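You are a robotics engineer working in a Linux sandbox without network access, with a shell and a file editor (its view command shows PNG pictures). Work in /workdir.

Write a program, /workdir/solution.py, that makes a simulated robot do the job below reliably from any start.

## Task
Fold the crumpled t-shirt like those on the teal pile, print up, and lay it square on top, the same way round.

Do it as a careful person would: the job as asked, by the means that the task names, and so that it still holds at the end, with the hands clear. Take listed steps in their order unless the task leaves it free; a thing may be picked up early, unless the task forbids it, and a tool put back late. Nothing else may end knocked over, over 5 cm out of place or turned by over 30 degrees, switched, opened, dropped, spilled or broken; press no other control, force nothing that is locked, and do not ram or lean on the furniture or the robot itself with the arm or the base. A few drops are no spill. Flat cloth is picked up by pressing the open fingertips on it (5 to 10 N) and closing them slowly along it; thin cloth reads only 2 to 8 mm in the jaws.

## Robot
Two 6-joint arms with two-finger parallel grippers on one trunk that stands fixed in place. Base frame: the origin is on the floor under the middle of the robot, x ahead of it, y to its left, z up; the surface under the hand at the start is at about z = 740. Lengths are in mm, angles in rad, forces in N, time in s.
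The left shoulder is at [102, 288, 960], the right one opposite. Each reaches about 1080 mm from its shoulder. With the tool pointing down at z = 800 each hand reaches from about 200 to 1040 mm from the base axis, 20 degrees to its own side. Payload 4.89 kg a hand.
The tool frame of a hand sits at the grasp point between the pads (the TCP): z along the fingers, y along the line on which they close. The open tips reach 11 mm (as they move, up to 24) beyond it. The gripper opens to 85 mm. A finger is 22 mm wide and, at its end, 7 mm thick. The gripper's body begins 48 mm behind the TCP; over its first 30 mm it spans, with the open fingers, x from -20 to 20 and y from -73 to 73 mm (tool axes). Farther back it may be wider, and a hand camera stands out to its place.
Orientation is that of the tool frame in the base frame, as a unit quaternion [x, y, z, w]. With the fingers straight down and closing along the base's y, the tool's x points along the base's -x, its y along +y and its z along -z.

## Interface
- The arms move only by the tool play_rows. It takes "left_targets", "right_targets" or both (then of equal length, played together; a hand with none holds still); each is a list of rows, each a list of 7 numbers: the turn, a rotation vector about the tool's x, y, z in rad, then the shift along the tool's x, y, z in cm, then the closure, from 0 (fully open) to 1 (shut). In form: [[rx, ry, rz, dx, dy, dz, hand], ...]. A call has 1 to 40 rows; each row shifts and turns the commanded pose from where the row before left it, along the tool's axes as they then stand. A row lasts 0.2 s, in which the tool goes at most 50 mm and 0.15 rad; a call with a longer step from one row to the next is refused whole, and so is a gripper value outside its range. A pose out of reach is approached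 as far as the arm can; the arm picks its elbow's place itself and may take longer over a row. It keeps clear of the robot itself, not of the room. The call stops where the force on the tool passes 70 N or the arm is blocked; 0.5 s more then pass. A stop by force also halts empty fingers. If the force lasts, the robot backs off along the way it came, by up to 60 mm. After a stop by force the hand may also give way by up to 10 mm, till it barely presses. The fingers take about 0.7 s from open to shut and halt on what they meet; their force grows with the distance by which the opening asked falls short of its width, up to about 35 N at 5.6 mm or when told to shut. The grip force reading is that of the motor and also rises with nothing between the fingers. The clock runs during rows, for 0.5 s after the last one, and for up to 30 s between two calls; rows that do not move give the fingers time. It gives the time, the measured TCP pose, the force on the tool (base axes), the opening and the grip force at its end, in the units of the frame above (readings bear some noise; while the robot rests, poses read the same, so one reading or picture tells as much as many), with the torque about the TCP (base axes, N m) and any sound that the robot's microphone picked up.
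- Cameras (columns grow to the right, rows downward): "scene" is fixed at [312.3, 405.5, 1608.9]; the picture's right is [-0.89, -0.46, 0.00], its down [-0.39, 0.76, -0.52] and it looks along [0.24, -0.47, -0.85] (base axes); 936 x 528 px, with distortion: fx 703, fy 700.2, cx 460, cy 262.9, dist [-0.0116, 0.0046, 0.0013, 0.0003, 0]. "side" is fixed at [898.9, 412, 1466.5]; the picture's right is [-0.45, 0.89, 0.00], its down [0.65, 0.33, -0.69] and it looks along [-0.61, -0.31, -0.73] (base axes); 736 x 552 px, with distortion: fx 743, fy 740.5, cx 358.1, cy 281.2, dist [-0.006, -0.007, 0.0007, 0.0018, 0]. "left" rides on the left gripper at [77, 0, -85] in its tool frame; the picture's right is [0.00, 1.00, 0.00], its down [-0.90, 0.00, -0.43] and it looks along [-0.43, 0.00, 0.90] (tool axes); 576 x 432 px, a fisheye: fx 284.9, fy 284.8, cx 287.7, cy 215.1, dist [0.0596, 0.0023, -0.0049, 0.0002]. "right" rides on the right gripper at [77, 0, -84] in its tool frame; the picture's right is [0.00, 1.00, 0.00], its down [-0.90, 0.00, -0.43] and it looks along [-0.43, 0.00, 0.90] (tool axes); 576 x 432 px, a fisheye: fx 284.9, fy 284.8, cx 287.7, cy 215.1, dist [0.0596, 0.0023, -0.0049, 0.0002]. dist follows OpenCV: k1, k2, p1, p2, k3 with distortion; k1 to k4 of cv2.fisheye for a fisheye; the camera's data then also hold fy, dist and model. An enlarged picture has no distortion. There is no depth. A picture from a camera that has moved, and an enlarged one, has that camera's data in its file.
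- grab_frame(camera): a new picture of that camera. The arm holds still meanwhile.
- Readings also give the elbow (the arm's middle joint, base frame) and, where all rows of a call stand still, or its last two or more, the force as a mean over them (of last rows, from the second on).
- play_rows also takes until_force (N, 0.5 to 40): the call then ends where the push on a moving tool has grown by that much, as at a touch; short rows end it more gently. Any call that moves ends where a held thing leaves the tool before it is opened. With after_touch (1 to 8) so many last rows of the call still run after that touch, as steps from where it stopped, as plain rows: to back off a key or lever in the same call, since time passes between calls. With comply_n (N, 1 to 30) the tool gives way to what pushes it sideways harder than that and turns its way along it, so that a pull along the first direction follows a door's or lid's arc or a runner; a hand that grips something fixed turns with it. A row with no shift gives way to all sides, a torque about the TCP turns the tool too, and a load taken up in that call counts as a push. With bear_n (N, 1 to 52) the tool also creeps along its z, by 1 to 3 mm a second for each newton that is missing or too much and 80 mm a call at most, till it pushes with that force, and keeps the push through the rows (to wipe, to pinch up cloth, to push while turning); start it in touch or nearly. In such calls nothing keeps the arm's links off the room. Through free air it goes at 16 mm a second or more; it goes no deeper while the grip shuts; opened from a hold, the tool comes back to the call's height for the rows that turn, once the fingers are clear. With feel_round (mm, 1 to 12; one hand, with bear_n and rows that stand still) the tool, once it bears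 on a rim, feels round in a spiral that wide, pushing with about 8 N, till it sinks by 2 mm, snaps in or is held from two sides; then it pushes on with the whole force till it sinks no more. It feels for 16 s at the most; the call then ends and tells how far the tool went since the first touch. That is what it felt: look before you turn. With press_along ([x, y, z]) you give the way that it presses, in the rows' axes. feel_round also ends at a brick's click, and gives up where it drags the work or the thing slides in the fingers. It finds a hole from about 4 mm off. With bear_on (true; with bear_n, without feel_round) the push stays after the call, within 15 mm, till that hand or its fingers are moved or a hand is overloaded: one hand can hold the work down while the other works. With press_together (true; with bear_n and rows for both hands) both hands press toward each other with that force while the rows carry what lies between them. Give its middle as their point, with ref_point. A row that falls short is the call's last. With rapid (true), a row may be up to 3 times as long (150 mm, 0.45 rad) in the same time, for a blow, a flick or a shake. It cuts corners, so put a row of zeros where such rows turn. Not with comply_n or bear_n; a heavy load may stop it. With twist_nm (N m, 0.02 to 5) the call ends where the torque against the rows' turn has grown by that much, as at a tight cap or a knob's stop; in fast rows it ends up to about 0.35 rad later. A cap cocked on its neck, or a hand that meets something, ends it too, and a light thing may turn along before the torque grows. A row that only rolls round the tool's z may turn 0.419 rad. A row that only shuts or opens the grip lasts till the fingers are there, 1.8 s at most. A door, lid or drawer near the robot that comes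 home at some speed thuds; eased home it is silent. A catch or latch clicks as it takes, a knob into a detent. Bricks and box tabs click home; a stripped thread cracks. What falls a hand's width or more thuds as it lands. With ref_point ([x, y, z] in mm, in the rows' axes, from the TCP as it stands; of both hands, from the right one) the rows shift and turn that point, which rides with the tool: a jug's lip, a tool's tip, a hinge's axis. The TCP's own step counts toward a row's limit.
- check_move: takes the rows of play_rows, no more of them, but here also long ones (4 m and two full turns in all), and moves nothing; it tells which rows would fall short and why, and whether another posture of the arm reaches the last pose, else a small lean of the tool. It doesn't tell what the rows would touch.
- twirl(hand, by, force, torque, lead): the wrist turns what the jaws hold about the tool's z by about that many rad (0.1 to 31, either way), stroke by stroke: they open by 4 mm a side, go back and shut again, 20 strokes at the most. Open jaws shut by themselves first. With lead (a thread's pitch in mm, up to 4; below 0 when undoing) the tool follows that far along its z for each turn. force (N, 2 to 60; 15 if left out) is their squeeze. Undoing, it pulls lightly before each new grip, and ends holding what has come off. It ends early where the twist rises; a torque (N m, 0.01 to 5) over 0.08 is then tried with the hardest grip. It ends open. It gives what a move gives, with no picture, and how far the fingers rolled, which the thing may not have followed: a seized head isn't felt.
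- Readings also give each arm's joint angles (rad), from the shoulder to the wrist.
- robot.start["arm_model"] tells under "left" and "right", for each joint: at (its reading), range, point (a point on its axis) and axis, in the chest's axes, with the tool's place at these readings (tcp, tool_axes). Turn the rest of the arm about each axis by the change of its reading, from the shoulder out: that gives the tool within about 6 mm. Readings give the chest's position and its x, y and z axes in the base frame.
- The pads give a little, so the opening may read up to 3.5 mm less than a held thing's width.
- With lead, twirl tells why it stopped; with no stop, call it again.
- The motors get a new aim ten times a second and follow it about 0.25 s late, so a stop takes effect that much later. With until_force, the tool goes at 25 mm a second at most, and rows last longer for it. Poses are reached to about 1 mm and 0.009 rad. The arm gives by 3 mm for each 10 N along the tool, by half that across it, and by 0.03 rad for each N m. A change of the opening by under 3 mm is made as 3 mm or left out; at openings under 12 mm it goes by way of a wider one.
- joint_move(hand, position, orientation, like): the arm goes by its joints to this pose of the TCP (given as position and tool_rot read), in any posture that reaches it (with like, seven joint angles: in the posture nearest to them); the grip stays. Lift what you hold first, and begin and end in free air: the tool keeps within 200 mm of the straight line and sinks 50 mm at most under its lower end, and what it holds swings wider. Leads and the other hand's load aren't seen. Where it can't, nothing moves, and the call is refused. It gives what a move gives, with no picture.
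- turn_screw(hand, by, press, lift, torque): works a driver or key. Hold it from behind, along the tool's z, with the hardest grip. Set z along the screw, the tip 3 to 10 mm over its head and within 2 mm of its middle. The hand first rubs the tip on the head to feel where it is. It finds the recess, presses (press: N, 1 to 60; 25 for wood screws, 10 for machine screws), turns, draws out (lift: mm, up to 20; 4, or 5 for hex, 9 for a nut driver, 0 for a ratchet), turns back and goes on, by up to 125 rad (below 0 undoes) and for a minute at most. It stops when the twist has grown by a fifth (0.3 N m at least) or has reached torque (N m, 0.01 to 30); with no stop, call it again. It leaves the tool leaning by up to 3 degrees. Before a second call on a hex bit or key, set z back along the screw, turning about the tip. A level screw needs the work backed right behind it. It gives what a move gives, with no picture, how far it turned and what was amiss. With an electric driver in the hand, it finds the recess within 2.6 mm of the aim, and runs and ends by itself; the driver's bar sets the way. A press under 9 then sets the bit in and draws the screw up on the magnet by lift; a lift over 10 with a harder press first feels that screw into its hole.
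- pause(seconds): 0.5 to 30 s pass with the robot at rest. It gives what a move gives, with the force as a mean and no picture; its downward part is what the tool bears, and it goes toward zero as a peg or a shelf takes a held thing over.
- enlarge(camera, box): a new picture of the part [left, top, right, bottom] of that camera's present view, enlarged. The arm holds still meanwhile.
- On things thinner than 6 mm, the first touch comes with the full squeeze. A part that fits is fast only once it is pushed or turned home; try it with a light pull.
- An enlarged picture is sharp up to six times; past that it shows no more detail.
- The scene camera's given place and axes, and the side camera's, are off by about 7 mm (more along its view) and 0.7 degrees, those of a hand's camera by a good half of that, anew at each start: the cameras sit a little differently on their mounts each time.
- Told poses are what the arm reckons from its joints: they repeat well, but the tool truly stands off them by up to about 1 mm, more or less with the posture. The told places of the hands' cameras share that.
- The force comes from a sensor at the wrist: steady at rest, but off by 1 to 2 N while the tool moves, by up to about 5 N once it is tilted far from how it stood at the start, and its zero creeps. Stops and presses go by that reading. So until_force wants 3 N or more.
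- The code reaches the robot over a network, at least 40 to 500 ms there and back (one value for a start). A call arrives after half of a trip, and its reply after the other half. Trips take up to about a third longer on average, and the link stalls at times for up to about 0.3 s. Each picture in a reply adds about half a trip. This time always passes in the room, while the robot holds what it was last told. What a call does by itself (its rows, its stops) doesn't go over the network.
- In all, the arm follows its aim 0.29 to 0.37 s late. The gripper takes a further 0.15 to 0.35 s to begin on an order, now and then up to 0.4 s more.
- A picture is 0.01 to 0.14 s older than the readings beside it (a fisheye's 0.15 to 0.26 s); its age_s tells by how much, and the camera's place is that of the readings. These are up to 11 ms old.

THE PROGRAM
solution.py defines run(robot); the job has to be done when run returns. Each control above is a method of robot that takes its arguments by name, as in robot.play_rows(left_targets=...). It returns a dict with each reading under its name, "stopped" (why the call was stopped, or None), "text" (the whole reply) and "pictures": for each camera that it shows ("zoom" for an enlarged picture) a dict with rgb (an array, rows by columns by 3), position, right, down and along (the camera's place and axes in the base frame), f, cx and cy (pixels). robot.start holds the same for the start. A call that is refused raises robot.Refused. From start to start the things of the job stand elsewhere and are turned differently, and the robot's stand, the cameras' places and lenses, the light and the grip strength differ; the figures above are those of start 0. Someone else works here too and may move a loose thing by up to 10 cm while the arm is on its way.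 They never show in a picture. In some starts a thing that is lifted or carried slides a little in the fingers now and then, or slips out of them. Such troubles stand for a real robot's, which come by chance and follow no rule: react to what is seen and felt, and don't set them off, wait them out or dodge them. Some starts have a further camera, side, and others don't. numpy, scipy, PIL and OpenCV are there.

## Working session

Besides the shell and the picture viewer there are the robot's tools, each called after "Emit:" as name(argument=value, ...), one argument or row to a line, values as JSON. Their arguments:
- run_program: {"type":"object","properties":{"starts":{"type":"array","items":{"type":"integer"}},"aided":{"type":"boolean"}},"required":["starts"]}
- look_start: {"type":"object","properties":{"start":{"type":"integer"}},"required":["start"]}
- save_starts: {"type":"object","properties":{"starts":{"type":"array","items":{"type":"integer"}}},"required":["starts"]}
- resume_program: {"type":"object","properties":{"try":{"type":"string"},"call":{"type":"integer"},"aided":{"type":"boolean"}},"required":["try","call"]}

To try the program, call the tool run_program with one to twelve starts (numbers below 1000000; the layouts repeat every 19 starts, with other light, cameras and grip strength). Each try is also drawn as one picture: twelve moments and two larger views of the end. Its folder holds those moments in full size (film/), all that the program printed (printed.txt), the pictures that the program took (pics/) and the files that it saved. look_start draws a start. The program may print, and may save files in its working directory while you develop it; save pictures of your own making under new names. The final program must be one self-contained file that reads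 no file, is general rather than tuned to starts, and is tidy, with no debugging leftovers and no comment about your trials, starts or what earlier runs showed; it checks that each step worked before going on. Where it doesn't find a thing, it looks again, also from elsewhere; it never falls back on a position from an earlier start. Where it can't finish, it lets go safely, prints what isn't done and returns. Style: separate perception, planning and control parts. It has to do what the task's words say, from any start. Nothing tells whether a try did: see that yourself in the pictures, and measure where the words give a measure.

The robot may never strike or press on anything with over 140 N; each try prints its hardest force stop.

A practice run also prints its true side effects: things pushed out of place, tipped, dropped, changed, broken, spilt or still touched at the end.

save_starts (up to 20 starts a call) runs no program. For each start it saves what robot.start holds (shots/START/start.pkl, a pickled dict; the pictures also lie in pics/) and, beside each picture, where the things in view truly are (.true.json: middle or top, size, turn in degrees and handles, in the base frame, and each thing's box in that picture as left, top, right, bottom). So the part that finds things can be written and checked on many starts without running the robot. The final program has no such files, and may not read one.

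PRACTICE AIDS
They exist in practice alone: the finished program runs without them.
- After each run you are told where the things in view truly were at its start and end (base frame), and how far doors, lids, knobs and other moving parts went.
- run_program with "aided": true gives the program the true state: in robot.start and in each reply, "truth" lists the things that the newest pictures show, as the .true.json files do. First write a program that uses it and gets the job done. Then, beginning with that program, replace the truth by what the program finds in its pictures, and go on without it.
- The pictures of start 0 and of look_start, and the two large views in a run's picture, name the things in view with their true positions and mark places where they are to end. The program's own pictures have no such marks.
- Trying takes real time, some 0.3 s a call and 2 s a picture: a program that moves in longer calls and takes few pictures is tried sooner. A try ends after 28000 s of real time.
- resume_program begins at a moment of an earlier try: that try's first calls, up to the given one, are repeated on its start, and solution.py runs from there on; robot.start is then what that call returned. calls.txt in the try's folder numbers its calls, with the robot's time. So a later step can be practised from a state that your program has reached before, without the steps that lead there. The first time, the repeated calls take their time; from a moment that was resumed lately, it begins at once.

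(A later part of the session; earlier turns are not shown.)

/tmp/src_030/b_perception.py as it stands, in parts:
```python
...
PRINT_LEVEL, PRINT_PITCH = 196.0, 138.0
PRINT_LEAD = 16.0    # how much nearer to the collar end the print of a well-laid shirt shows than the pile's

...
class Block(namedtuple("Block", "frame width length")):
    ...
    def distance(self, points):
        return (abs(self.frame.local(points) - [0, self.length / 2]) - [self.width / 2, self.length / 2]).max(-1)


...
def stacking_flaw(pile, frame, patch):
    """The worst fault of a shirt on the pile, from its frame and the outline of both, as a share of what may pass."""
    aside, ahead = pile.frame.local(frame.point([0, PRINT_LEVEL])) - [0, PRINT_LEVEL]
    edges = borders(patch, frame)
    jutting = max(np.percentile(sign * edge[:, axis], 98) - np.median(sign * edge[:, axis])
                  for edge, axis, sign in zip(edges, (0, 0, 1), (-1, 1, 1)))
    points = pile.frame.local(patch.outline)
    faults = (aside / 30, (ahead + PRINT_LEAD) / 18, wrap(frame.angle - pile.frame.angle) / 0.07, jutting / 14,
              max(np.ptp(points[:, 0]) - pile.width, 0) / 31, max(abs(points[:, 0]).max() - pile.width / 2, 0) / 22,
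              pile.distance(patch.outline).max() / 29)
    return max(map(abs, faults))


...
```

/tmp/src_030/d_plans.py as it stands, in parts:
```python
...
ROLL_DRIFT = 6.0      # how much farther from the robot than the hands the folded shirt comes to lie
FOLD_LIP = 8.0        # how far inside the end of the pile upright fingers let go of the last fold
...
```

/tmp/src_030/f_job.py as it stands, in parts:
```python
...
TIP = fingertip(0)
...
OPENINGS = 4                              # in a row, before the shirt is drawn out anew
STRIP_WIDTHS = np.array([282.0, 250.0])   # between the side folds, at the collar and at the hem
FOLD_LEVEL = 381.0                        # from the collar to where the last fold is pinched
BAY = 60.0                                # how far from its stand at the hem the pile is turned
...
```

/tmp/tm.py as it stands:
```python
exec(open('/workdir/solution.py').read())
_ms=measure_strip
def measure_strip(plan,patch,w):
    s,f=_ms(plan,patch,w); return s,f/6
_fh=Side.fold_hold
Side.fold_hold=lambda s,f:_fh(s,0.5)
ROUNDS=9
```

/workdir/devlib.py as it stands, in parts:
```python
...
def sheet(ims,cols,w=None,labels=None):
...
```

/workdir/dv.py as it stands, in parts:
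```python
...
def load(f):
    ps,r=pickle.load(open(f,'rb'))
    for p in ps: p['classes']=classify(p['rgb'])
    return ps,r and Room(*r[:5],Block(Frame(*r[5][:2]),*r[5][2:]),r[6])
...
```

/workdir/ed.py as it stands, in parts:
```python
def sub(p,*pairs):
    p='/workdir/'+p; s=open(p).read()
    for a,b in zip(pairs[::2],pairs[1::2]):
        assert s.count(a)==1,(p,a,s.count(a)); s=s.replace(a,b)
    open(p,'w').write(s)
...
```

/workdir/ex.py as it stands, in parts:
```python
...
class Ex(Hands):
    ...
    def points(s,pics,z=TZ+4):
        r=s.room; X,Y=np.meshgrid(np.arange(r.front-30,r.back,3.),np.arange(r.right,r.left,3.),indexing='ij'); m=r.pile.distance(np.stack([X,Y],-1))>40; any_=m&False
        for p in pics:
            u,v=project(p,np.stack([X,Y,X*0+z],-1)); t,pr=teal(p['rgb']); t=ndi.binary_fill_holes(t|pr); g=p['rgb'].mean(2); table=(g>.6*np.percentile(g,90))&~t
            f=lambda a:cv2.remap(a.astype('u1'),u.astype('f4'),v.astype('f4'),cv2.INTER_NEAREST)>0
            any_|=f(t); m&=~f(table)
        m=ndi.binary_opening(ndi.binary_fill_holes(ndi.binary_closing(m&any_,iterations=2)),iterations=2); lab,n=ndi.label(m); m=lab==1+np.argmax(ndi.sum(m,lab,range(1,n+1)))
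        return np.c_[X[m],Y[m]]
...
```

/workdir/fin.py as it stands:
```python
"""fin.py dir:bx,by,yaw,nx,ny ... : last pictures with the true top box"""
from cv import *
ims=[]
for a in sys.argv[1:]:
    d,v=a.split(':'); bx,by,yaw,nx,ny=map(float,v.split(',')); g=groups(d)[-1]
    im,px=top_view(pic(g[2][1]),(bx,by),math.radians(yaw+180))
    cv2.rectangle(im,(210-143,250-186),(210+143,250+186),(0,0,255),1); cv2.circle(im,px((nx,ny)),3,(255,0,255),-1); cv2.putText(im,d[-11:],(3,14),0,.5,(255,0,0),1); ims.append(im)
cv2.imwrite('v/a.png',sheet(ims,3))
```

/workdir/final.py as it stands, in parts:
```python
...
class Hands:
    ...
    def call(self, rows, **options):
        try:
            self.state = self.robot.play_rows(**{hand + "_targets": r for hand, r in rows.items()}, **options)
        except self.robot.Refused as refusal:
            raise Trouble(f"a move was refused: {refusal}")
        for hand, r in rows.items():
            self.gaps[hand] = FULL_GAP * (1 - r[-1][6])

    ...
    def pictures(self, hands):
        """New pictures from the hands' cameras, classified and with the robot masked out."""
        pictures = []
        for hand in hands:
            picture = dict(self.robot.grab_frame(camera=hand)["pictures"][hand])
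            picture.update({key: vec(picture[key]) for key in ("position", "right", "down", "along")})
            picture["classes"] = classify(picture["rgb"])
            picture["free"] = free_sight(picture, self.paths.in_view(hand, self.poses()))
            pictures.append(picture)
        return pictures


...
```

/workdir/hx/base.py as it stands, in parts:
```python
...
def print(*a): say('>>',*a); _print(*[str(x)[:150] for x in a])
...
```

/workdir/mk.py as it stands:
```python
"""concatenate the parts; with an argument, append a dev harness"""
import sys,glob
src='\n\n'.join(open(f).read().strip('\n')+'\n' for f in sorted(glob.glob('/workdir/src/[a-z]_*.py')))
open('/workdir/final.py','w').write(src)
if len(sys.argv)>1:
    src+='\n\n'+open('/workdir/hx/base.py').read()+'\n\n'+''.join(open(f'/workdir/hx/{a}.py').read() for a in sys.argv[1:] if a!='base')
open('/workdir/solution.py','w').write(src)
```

View /workdir/v/a.png

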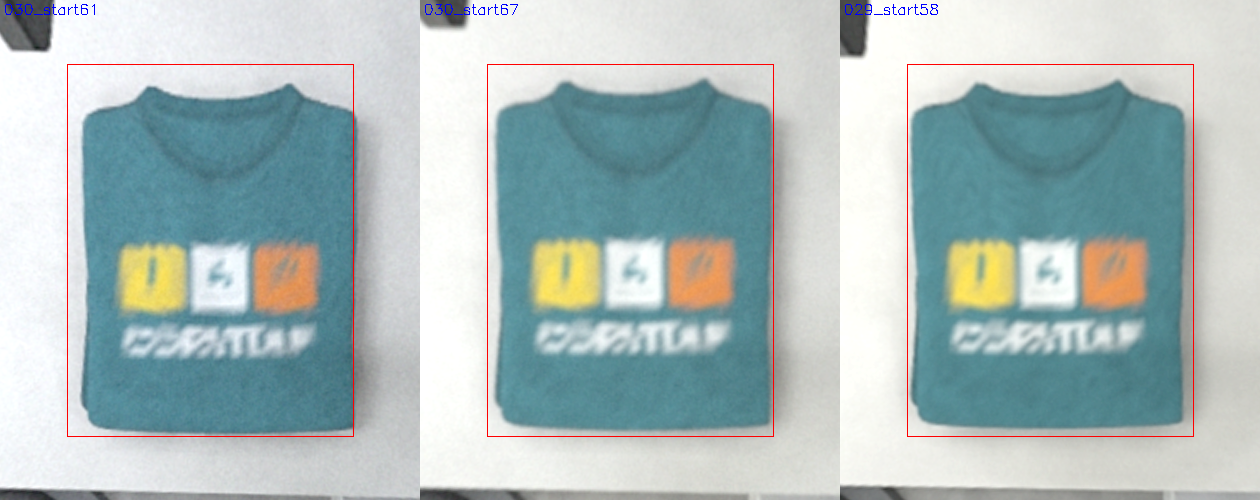

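```bash
cd /workdir; grep -l "folded teal" shots/*/pics/*.true.json | head -3 | xargs -I{} python3 -c "
import json
print('{}',[t for t in json.load(open('{}'))['things'] if 'folded' in t['name']])"; ls runs/030_start61 runs/030_start61/pics | head -20; ls runs/030_start61/film
```

```text
shots/1/pics/000_left.true.json [{'name': 'folded teal t-shirt', 'centre': [652.0, -624.0, 769.0], 'size': [286.0, 372.0, 20.0], 'yaw': -89.0, 'tilt': 0, 'foot_top_z': [760.0, 779.0], 'box': [-56, 112, 19, 283]}, {'name': 'folded teal t-shirt', 'centre': [669.0, -619.0, 749.0], 'size': [286.0, 372.0, 20.0], 'yaw': -91.0, 'tilt': 0, 'foot_top_z': [736.0, 762.0], 'box': [-40, 117, 26, 280]}]
shots/1/pics/000_right.true.json [{'name': 'folded teal t-shirt', 'centre': [652.0, -624.0, 769.0], 'size': [286.0, 372.0, 20.0], 'yaw': -89.0, 'tilt': 0, 'foot_top_z': [760.0, 779.0], 'box': [-22, 14, 187, 272]}, {'name': 'folded teal t-shirt', 'centre': [669.0, -619.0, 749.0], 'size': [286.0, 372.0, 20.0], 'yaw': -91.0, 'tilt': 0, 'foot_top_z': [736.0, 762.0], 'box': [119, 28, 190, 267]}]
shots/1/pics/000_scene.true.json [{'name': 'folded teal t-shirt', 'centre': [652.0, -624.0, 769.0], 'size': [286.0, 372.0, 20.0], 'yaw': -89.0, 'tilt': 0, 'foot_top_z': [760.0, 779.0]}, {'name': 'folded teal t-shirt', 'centre': [669.0, -619.0, 749.0], 'size': [286.0, 372.0, 20.0], 'yaw': -91.0, 'tilt': 0, 'foot_top_z': [736.0, 762.0]}]
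runs/030_start61:
calls.txt
film
film.png
pics
printed.txt
solution.py

runs/030_start61/pics:
000_left.json
000_left.png
000_right.json
000_right.png
000_scene.json
000_scene.png
000_side.json
000_side.png
002_left.json
002_left.png
003_right.json
00_0s.png
01_24s.png
02_62s.png
03_92s.png
04_120s.png
05_155s.png
06_210s.png
07_265s.png
08_334s.png
09_418s.png
10_548s.png
11_645s.png
```

```bash
cd /workdir; export OMP_NUM_THREADS=1; ls runs/00*/pics/*zoom*.png pics/*zoom* 2>/dev/null | head -60 | tr '\n' ' '; python3 - <<'E'
import glob,cv2,numpy as np
from devlib import sheet
fs=sorted(glob.glob('runs/00[2-7]*/pics/*zoom*.png'))[:24]
ims=[]
for f in fs:
    im=cv2.imread(f); im=cv2.resize(im,(300,220),interpolation=cv2.INTER_AREA); cv2.putText(im,f[5:].replace('/pics/',' '),(3,12),0,.42,(255,0,0),1); ims.append(im)
cv2.imwrite('v/a.png',sheet(ims,6))
E
```

```text
runs/003_start1/pics/004_zoom.png runs/003_start1/pics/005_zoom.png runs/003_start2/pics/004_zoom.png runs/003_start2/pics/005_zoom.png runs/003_start2/pics/021_zoom.png runs/004_start0/pics/015_zoom.png runs/004_start1/pics/013_zoom.png runs/004_start10/pics/014_zoom.png runs/004_start10/pics/027_zoom.png runs/004_start10/pics/047_zoom.png runs/004_start14/pics/014_zoom.png runs/004_start2/pics/015_zoom.png runs/004_start3/pics/013_zoom.png runs/004_start4/pics/015_zoom.png runs/004_start4/pics/026_zoom.png runs/004_start4/pics/045_zoom.png runs/004_start5/pics/013_zoom.png runs/004_start6/pics/015_zoom.png runs/004_start6/pics/028_zoom.png runs/004_start6/pics/048_zoom.png runs/004_start7/pics/013_zoom.png runs/004_start8/pics/015_zoom.png runs/004_start9/pics/013_zoom.png runs/005_start0/pics/017_zoom.png runs/005_start0/pics/035_zoom.png runs/005_start0/pics/053_zoom.png runs/005_start12/pics/017_zoom.png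 runs/005_start12/pics/034_zoom.png runs/005_start12/pics/051_zoom.png runs/005_start12/pics/069_zoom.png runs/005_start9/pics/018_zoom.png runs/005_start9/pics/035_zoom.png runs/005_start9/pics/052_zoom.png 
```

View /workdir/v/a.png

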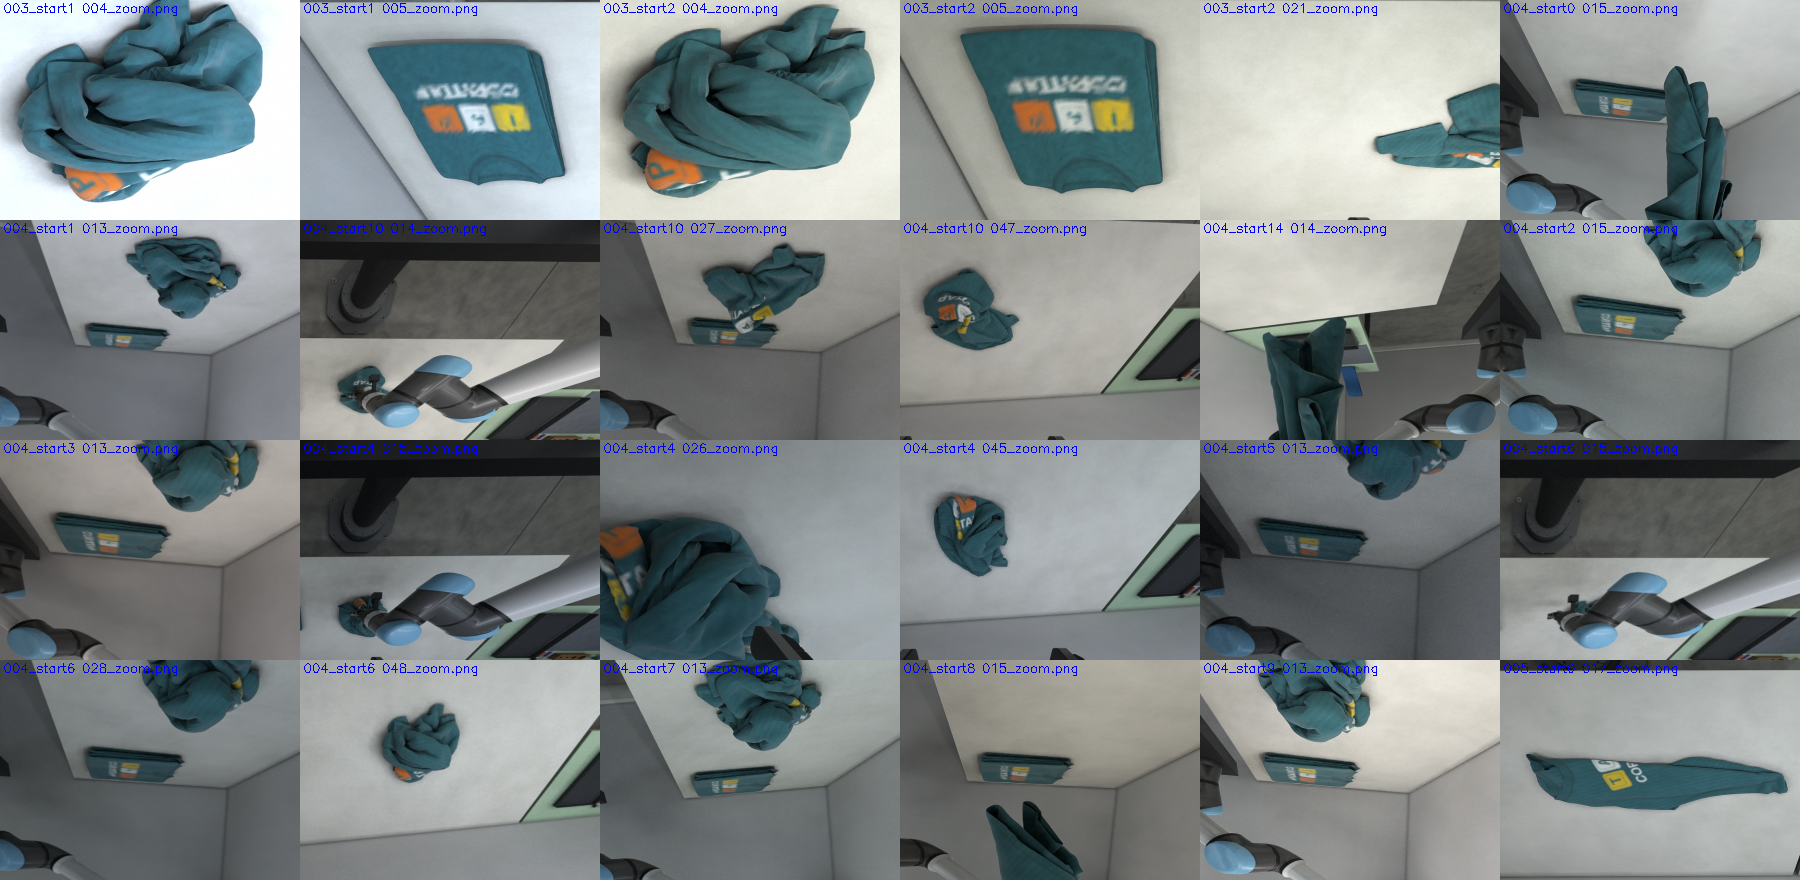

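```bash
cd /workdir; export OMP_NUM_THREADS=1; python3 - <<'E'
import cv2,numpy as np
from devlib import sheet
ims=[]
for f in ('runs/003_start1/pics/005_zoom.png','runs/003_start2/pics/005_zoom.png'):
    im=cv2.imread(f); print(im.shape); ims.append(cv2.resize((255*(im/255)**.6).astype('u1'),(900,675),interpolation=cv2.INTER_CUBIC))
for f,(cx,cy) in (('runs/004_start3/pics/013_zoom.png',(110,95)),('runs/004_start2/pics/015_zoom.png',(130,100))):
    im=cv2.imread(f); h,w=im.shape[:2]; x,y=int(cx/300*w),int(cy/220*h); r=w//4
    im=im[max(y-r*3//8,0):y+r*3//8,max(x-r,0):x+r]; ims.append(cv2.copyMakeBorder(cv2.resize((255*np.clip(im/140,0,1)**.6).astype('u1'),(900,338),interpolation=cv2.INTER_CUBIC),0,337,0,0,0))
cv2.imwrite('v/a.png',sheet(ims,2)[:1020])
E
```

```text
(576, 576, 3)
(576, 576, 3)
```

View /workdir/v/a.png

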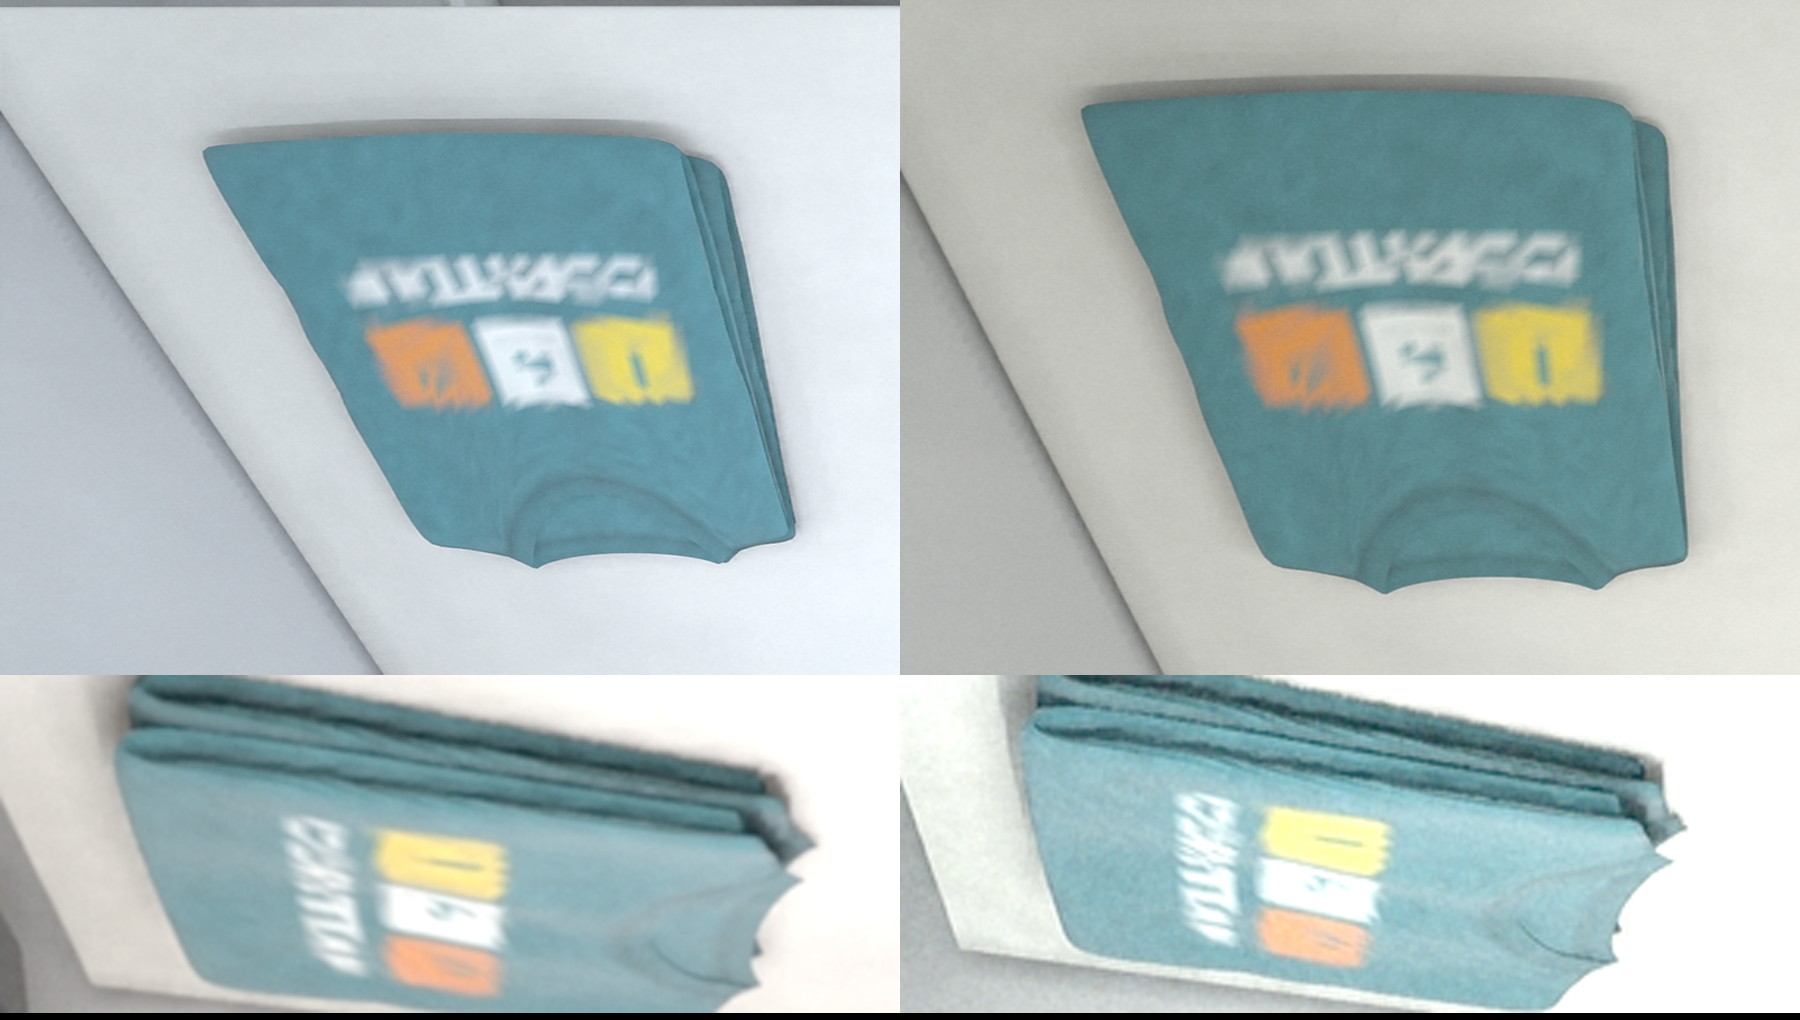

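```bash
cd /workdir; export OMP_NUM_THREADS=1; python3 - <<'E'
from ed import *
sub('src/f_job.py','FOLD_LEVEL = 381.0','FOLD_LEVEL = 368.0','ROUNDS = 60 ','ROUNDS = 24 ')
sub('src/d_plans.py','FOLD_LIP = 8.0        #','FOLD_LIP = 12.0       #')
sub('src/b_perception.py','PRINT_LEAD = 16.0    #','PRINT_LEAD = 5.0     #','(ahead + PRINT_LEAD) / 18,','(ahead + PRINT_LEAD) / 17,',
'''              pile.distance(patch.outline).max() / 29)''','''              max(np.ptp(points[:, 1]) - pile.length, 0) / 28, pile.distance(patch.outline).max() / 27)''')
E
python3 mk.py; diff <(cat /tmp/src_030/*.py) <(cat src/*.py); timeout 200 python3 loc.py /tmp/tm.py q 3 16 2>&1 | tail -4; rm -rf /tmp/src_031; cp -r src /tmp/src_031
```

```text
273c273
< PRINT_LEAD = 16.0    # how much nearer to the collar end the print of a well-laid shirt shows than the pile's
---
> PRINT_LEAD = 5.0     # how much nearer to the collar end the print of a well-laid shirt shows than the pile's
452c452
<     faults = (aside / 30, (ahead + PRINT_LEAD) / 18, wrap(frame.angle - pile.frame.angle) / 0.07, jutting / 14,
---
>     faults = (aside / 30, (ahead + PRINT_LEAD) / 17, wrap(frame.angle - pile.frame.angle) / 0.07, jutting / 14,
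454c454
<               pile.distance(patch.outline).max() / 29)
---
>               max(np.ptp(points[:, 1]) - pile.length, 0) / 28, pile.distance(patch.outline).max() / 27)
653c653
< FOLD_LIP = 8.0        # how far inside the end of the pile upright fingers let go of the last fold
---
> FOLD_LIP = 12.0       # how far inside the end of the pile upright fingers let go of the last fold
1152c1152
< ROUNDS = 60                               # looks at the loose shirt, each followed by one step
---
> ROUNDS = 24                               # looks at the loose shirt, each followed by one step
1155c1155
< FOLD_LEVEL = 381.0                        # from the collar to where the last fold is pinched
---
> FOLD_LEVEL = 368.0                        # from the collar to where the last fold is pinched
16:16 real 64 sim 321 active 180 open 0.34  [] 
3:3 real 65 sim 303 active 156 open 0.88  [] 
```

```bash
cd /workdir; sed -i 's/^ROUNDS = 24 /ROUNDS = 26 /' src/f_job.py; python3 mk.py; grep -n "^ROUNDS\|^FOLD_\|^PRINT_LEAD" solution.py; rm -rf /tmp/src_031; cp -r src /tmp/src_031
```

```text
273:PRINT_LEAD = 5.0     # how much nearer to the collar end the print of a well-laid shirt shows than the pile's
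650:FOLD_LINE = np.array([136.0, 128.0])   # from the middle of the shirt, at the collar and at the hem
655:FOLD_LIP = 12.0       # how far inside the end of the pile upright fingers let go of the last fold
656:FOLD_THROW = 32.0     # how far beyond leaning fingers that fold falls, for each radian of lean
1158:ROUNDS = 26                               # looks at the loose shirt, each followed by one step
1161:FOLD_LEVEL = 368.0                        # from the collar to where the last fold is pinched
```

Emit:
run_program(
  starts=[75,76,83,84,87,92],
)

```text
start 75: the program ran to its end; ended at 234 s after 119 calls; force stops 0; side effects: none; picture: runs/031_start75/film.png
truly, at the start (base frame, mm): teal t-shirt middle [545.0, -18.0, 781.0], its own corners (two of the hem, then the upper outer ends) [[412.0, 32.0, 742.0], [546.0, 1.0, 741.0], [456.0, -91.0, 743.0], [480.0, 64.0, 741.0]], the middle of its top edge [685.0, -33.0, 749.0], 13% lying open; folded teal t-shirt middle [452.0, -524.0, 769.0], turned -89.0 degrees; folded teal t-shirt middle [469.0, -519.0, 749.0], turned -91.0 degrees
truly, at the end (base frame, mm): teal t-shirt middle [424.0, -532.0, 790.0], its own corners (two of the hem, then the upper outer ends) [[551.0, -480.0, 786.0], [541.0, -534.0, 788.0], [500.0, -481.0, 786.0], [482.0, -589.0, 795.0]], the middle of its top edge [614.0, -521.0, 781.0], 30% lying open; folded teal t-shirt middle [453.0, -530.0, 769.0], turned -89.0 degrees; folded teal t-shirt middle [467.0, -530.0, 749.0], turned -90.0 degrees
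8 s: drawing the shirt out.
56 s: opening the shirt out.
83 s: opening the shirt out.
106 s: folding the sides under.
134 s: fetching the pile and folding the shirt onto it.
202 s: putting the pile back.
234 s: done.

start 76: the program ran to its end; ended at 520 s after 245 calls; force stops 0; side effects: none; picture: runs/031_start76/film.png
truly, at the start (base frame, mm): teal t-shirt middle [607.0, 203.0, 781.0], its own corners (two of the hem, then the upper outer ends) [[494.0, 290.0, 742.0], [614.0, 220.0, 741.0], [500.0, 159.0, 743.0], [569.0, 300.0, 741.0]], the middle of its top edge [736.0, 146.0, 749.0], 13% lying open; folded teal t-shirt middle [502.0, -374.0, 769.0], turned -89.0 degrees; folded teal t-shirt middle [519.0, -369.0, 749.0], turned -91.0 degrees
truly, at the end (base frame, mm): teal t-shirt middle [493.0, -365.0, 791.0], its own corners (two of the hem, then the upper outer ends) [[619.0, -309.0, 786.0], [610.0, -412.0, 788.0], [573.0, -339.0, 784.0], [567.0, -407.0, 794.0]], the middle of its top edge [688.0, -360.0, 781.0], 31% lying open; folded teal t-shirt middle [507.0, -372.0, 769.0], turned -91.0 degrees; folded teal t-shirt middle [524.0, -372.0, 749.0], turned -91.0 degrees
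12 s: drawing the shirt out.
48 s: drawing the shirt out.
89 s: drawing the shirt out.
133 s: drawing the shirt out.
171 s: drawing the shirt out.
216 s: opening the shirt out.
245 s: opening the shirt out.
267 s: drawing the shirt out.
306 s: opening the shirt out.
333 s: opening the shirt out.
354 s: opening the shirt out.
381 s: folding the sides under.
413 s: fetching the pile and folding the shirt onto it.
488 s: putting the pile back.
520 s: done.

start 83: the program ran to its end; ended at 700 s after 336 calls; force stops 0; side effects: none; picture: runs/031_start83/film.png
truly, at the start (base frame, mm): teal t-shirt middle [765.0, 76.0, 781.0], its own corners (two of the hem, then the upper outer ends) [[631.0, 124.0, 742.0], [766.0, 94.0, 741.0], [677.0, 2.0, 743.0], [699.0, 157.0, 741.0]], the middle of its top edge [905.0, 62.0, 749.0], 13% lying open; folded teal t-shirt middle [752.0, -524.0, 769.0], turned -89.0 degrees; folded teal t-shirt middle [769.0, -519.0, 749.0], turned -91.0 degrees
truly, at the end (base frame, mm): teal t-shirt middle [727.0, -522.0, 793.0], its own corners (two of the hem, then the upper outer ends) [[866.0, -466.0, 786.0], [811.0, -541.0, 788.0], [812.0, -473.0, 787.0], [777.0, -577.0, 800.0]], the middle of its top edge [906.0, -518.0, 781.0], 28% lying open; folded teal t-shirt middle [745.0, -519.0, 769.0], turned -91.0 degrees; folded teal t-shirt middle [763.0, -522.0, 749.0], turned -91.0 degrees
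10 s: drawing the shirt out.
46 s: drawing the shirt out.
83 s: drawing the shirt out.
125 s: opening the shirt out.
156 s: opening the shirt out.
178 s: folding the sides under.
206 s: fetching the pile and folding the shirt onto it.
Trying again: the hands cannot get there.
326 s: drawing the shirt out.
364 s: drawing the shirt out.
410 s: drawing the shirt out.
446 s: drawing the shirt out.
504 s: opening the shirt out.
535 s: opening the shirt out.
565 s: folding the sides under.
594 s: fetching the pile and folding the shirt onto it.
664 s: putting the pile back.
700 s: done.

start 84: the program ran to its end; ended at 419 s after 191 calls; force stops 0; side effects: none; picture: runs/031_start84/film.png
truly, at the start (base frame, mm): teal t-shirt middle [764.0, 43.0, 781.0], its own corners (two of the hem, then the upper outer ends) [[657.0, 137.0, 742.0], [772.0, 59.0, 741.0], [655.0, 6.0, 743.0], [732.0, 143.0, 741.0]], the middle of its top edge [889.0, -21.0, 749.0], 13% lying open; folded teal t-shirt middle [702.0, -474.0, 769.0], turned -89.0 degrees; folded teal t-shirt middle [719.0, -469.0, 749.0], turned -91.0 degrees
truly, at the end (base frame, mm): teal t-shirt middle [683.0, -480.0, 792.0], its own corners (two of the hem, then the upper outer ends) [[822.0, -406.0, 794.0], [802.0, -530.0, 789.0], [765.0, -456.0, 784.0], [747.0, -530.0, 795.0]], the middle of its top edge [856.0, -485.0, 781.0], 29% lying open; folded teal t-shirt middle [700.0, -472.0, 769.0], turned -91.0 degrees; folded teal t-shirt middle [716.0, -473.0, 749.0], turned -91.0 degrees
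14 s: drawing the shirt out.
52 s: drawing the shirt out.
91 s: drawing the shirt out.
136 s: drawing the shirt out.
179 s: drawing the shirt out.
220 s: opening the shirt out.
255 s: opening the shirt out.
280 s: folding the sides under.
309 s: fetching the pile and folding the shirt onto it.
384 s: putting the pile back.
419 s: done.

start 87: the program ran to its end; ended at 434 s after 200 calls; force stops 0; side effects: none; picture: runs/031_start87/film.png
truly, at the start (base frame, mm): teal t-shirt middle [678.0, 37.0, 781.0], its own corners (two of the hem, then the upper outer ends) [[552.0, 105.0, 742.0], [681.0, 55.0, 741.0], [579.0, -22.0, 743.0], [624.0, 127.0, 741.0]], the middle of its top edge [814.0, 3.0, 749.0], 13% lying open; folded teal t-shirt middle [602.0, -574.0, 769.0], turned -89.0 degrees; folded teal t-shirt middle [619.0, -569.0, 749.0], turned -91.0 degrees
truly, at the end (base frame, mm): teal t-shirt middle [601.0, -572.0, 791.0], its own corners (two of the hem, then the upper outer ends) [[726.0, -513.0, 786.0], [716.0, -627.0, 787.0], [660.0, -561.0, 784.0], [674.0, -624.0, 797.0]], the middle of its top edge [781.0, -555.0, 781.0], 31% lying open; folded teal t-shirt middle [609.0, -575.0, 769.0], turned -89.0 degrees; folded teal t-shirt middle [624.0, -574.0, 749.0], turned -90.0 degrees
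11 s: drawing the shirt out.
50 s: drawing the shirt out.
92 s: drawing the shirt out.
137 s: drawing the shirt out.
180 s: drawing the shirt out.
222 s: drawing the shirt out.
266 s: opening the shirt out.
293 s: folding the sides under.
318 s: fetching the pile and folding the shirt onto it.
399 s: putting the pile back.
434 s: done.

start 92: the program ran to its end; ended at 355 s after 152 calls; force stops 0; side effects: none; picture: runs/031_start92/film.png
truly, at the start (base frame, mm): teal t-shirt middle [783.0, -172.0, 781.0], its own corners (two of the hem, then the upper outer ends) [[643.0, -147.0, 742.0], [781.0, -153.0, 741.0], [708.0, -259.0, 743.0], [704.0, -103.0, 741.0]], the middle of its top edge [923.0, -161.0, 749.0], 13% lying open
truly, at the end (base frame, mm): teal t-shirt middle [688.0, -664.0, 792.0], its own corners (two of the hem, then the upper outer ends) [[812.0, -631.0, 789.0], [818.0, -714.0, 785.0], [756.0, -603.0, 793.0], [731.0, -692.0, 786.0]], the middle of its top edge [875.0, -651.0, 781.0], 30% lying open; folded teal t-shirt middle [705.0, -671.0, 769.0], turned -89.0 degrees; folded teal t-shirt middle [720.0, -671.0, 749.0], turned -90.0 degrees
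13 s: drawing the shirt out.
95 s: drawing the shirt out.
144 s: opening the shirt out.
176 s: opening the shirt out.
202 s: folding the sides under.
235 s: fetching the pile and folding the shirt onto it.
304 s: putting the pile back.
354 s: done.
```

```bash
cd /workdir; export OMP_NUM_THREADS=1; python3 fin.py runs/031_start75:453,-530,-89,614,-521 runs/031_start76:507,-372,-91,688,-360 runs/031_start83:745,-519,-91,906,-518 runs/031_start84:700,-472,-91,856,-485 runs/031_start87:609,-575,-89,781,-555 runs/031_start92:705,-671,-89,875,-651 && cp v/a.png v/fin31.png; sed -i 's/,381)/,368)/' ln3.py; timeout 300 python3 ln3.py runs/031_start* 2>&1 | cut -c1-200; awk '$2>200 && $2<300' runs/031_start83/calls.txt | tr '\n' ';' | sed 's/play_rows/p/g; s/grab_frame/G/g; s/ s / /g'
```

```text
031 75 x528 along [0.43 0.  ] out [0. 0.] strip 1 4 gap 34 wipes 111111 ahead 4 fold 365 mid [2, 2, 4] w [276, 278, 273]
031 76 x548 along [ 0.3  -0.15] out [0.29 0.15] strip -1 -4 gap 32 wipes 111111 ahead -17 fold 359 mid [-10, -10, -8] w [307, 300, 304]
031 83 x674 along [ 0.67 -0.15] out [0.39 0.15] strip 15 10 gap 17 wipes 001111
031 83 x674 along [ 0.66 -0.14] out [0.39 0.29] strip 13 8 gap 17 wipes 111111 ahead -15 fold 360 mid [4, 2, 4] w [276, 276, 279]
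031 84 x651 along [0.55 0.01] out [0.41 0.3 ] strip -8 -1 gap 29 wipes 111111 ahead -5 fold 356 mid [9, 8, 3] w [288, 290, 277]
031 87 x545 along [ 0.15 -0.15] out [ 0.15 -0.15] strip 6 -4 gap 36 wipes 001010 ahead -22 fold 348 mid [-9, -5, -4] w [297, 301, 302]
031 92 x641 along [0.01 0.44] out [0.15 0.14] strip 13 5 gap 19 wipes 111111 ahead -1 fold 359 mid [13, 9, -2] w [294, 290, 286]
100 200.2 p;101 201.7 p;102 203.1 p;103 205.9 p;104 206.0 G;105 206.1 G;106 207.6 p;107 207.7 G;108 210.0 p;109 210.1 G;110 211.8 p;111 212.9 p;112 216.2 p;113 220.3 p;114 222.7 p;115 224.5 p;116 224.6 G;117 225.8 p;118 225.9 G;119 228.5 p;120 229.4 p;121 232.8 p;122 236.3 p;123 240.9 p;124 242.5 p;125 244.4 p;126 244.5 G;127 245.9 p;128 246.0 G;129 250.2 p;130 251.3 p;131 258.6 p;132 260.6 p;133 261.8 p;134 262.7 p;135 264.5 pause;136 266.5 p;137 267.8 p;138 270.0 p;139 270.1 G;140 270.2 G;141 272.5 p;142 273.7 p;143 276.8 p;144 279.6 p;145 282.0 p;146 283.7 p;147 285.2 p;148 286.9 p;149 287.0 G;150 289.1 p;151 289.2 G;152 291.8 p;153 293.6 p;154 297.0 p;
```

View /workdir/v/fin31.png

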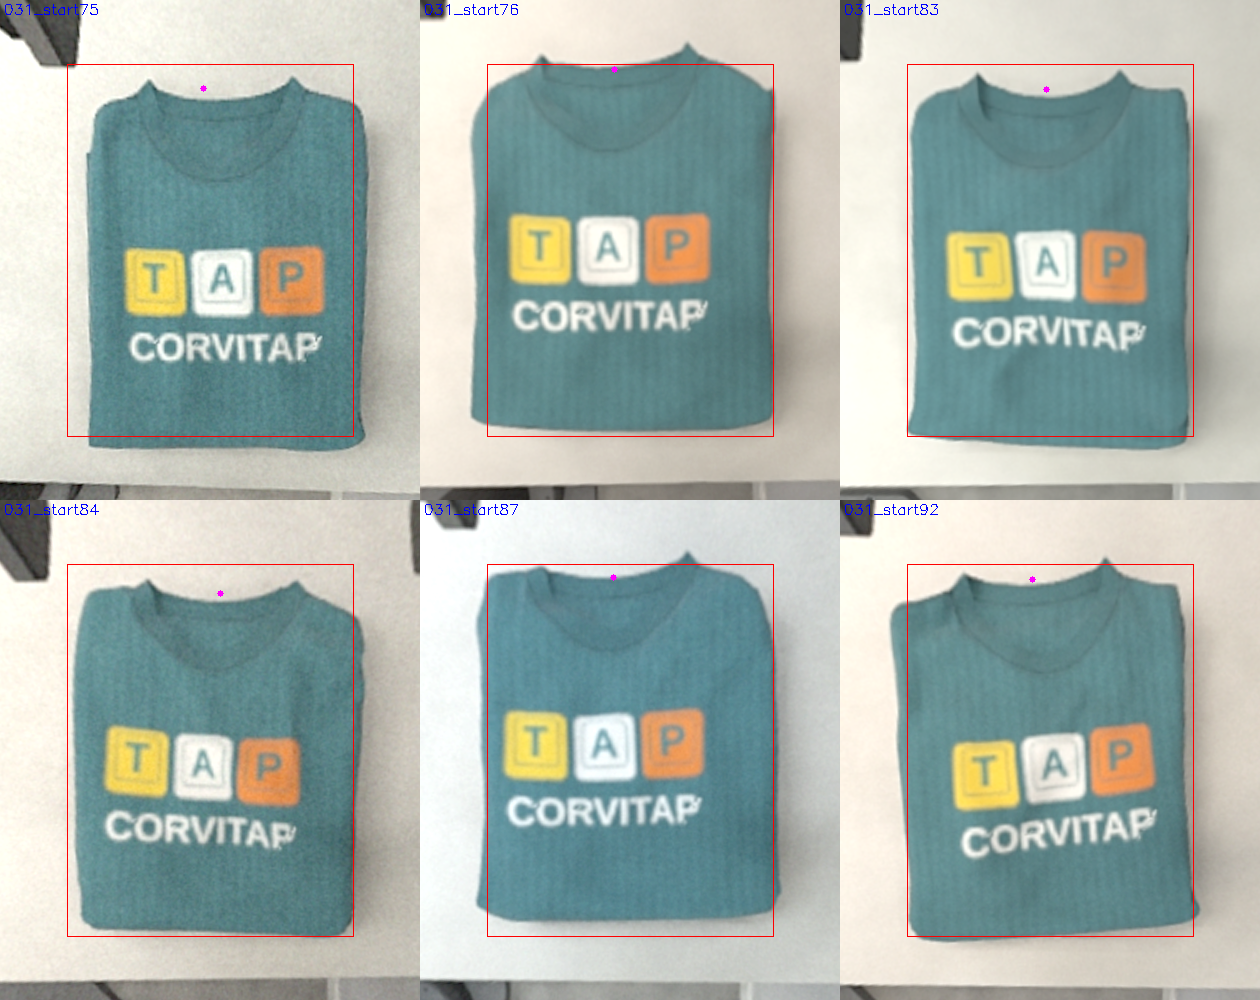

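```bash
cd /workdir; export OMP_NUM_THREADS=1; sed -i 's/^ROUNDS = 26 /ROUNDS = 60 /' src/f_job.py; python3 mk.py; diff runs/031_start75/solution.py solution.py; python3 - <<'E'
import re,solution
s=open('solution.py').read()
print(solution.run, 'file/truth use:', re.findall(r'\bopen\(|pickle|imwrite|truth|np\.load',s), 'lines', s.count('\n'))
E
for d in runs/031_start*; do echo $d rounds $(grep -c "drawing\|opening\|folding the sides\|fetching" $d/printed.txt); done; timeout 200 python3 loc.py /tmp/tm.py q 7 2>&1 | tail -2
```

```text
1158c1158
< ROUNDS = 26                               # looks at the loose shirt, each followed by one step
---
> ROUNDS = 60                               # looks at the loose shirt, each followed by one step
<function run at 0x7f07cfca9940> file/truth use: [] lines 1640
runs/031_start75 rounds 5
runs/031_start76 rounds 13
runs/031_start83 rounds 15
runs/031_start84 rounds 9
runs/031_start87 rounds 9
runs/031_start92 rounds 6
7:7 real 71 sim 235 active 163 open 0.68  [] 
```

View /workdir/runs/031_start83/film.png

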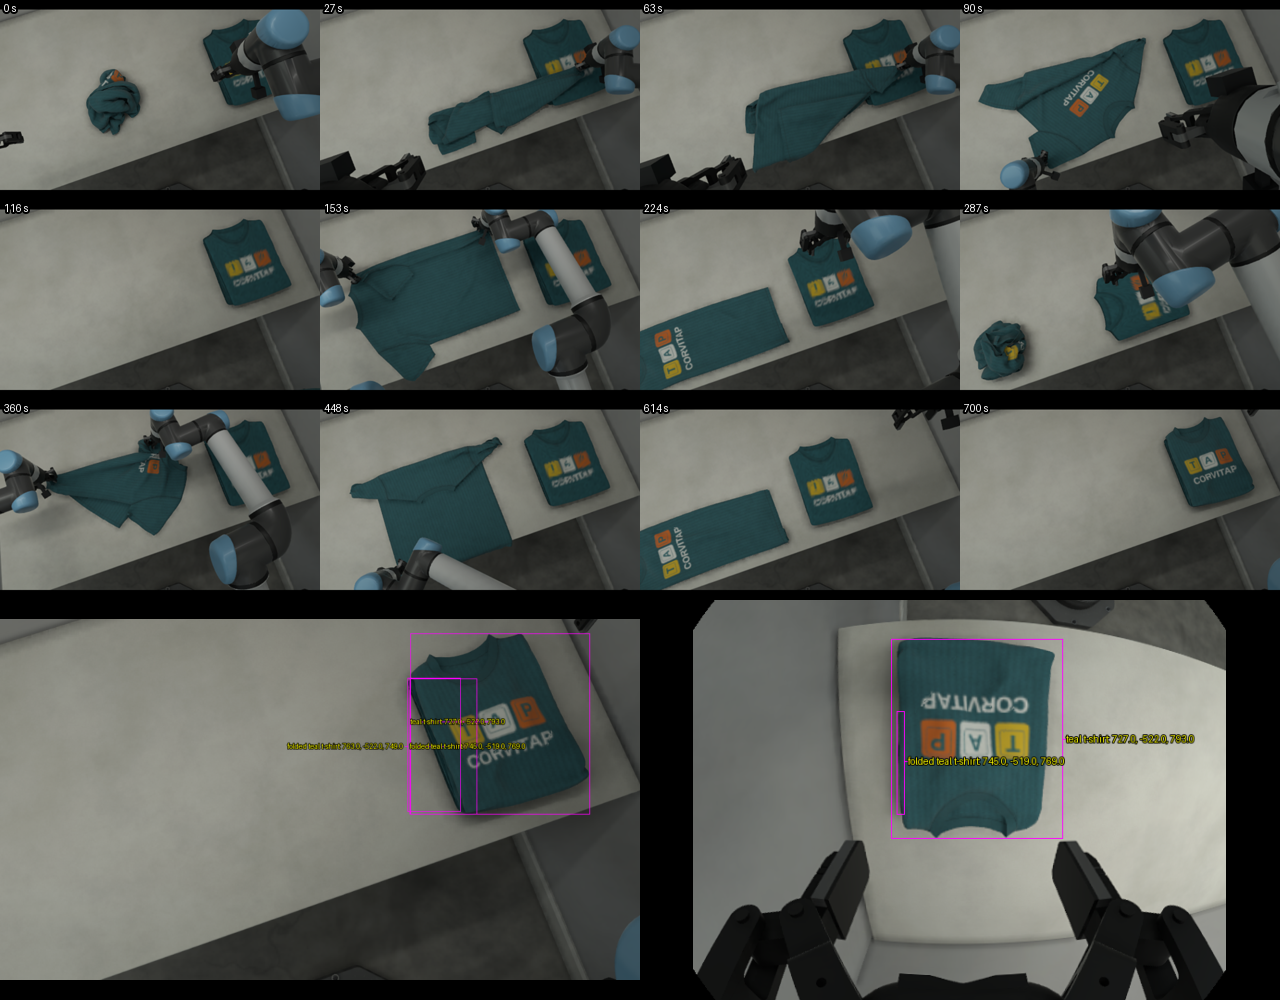

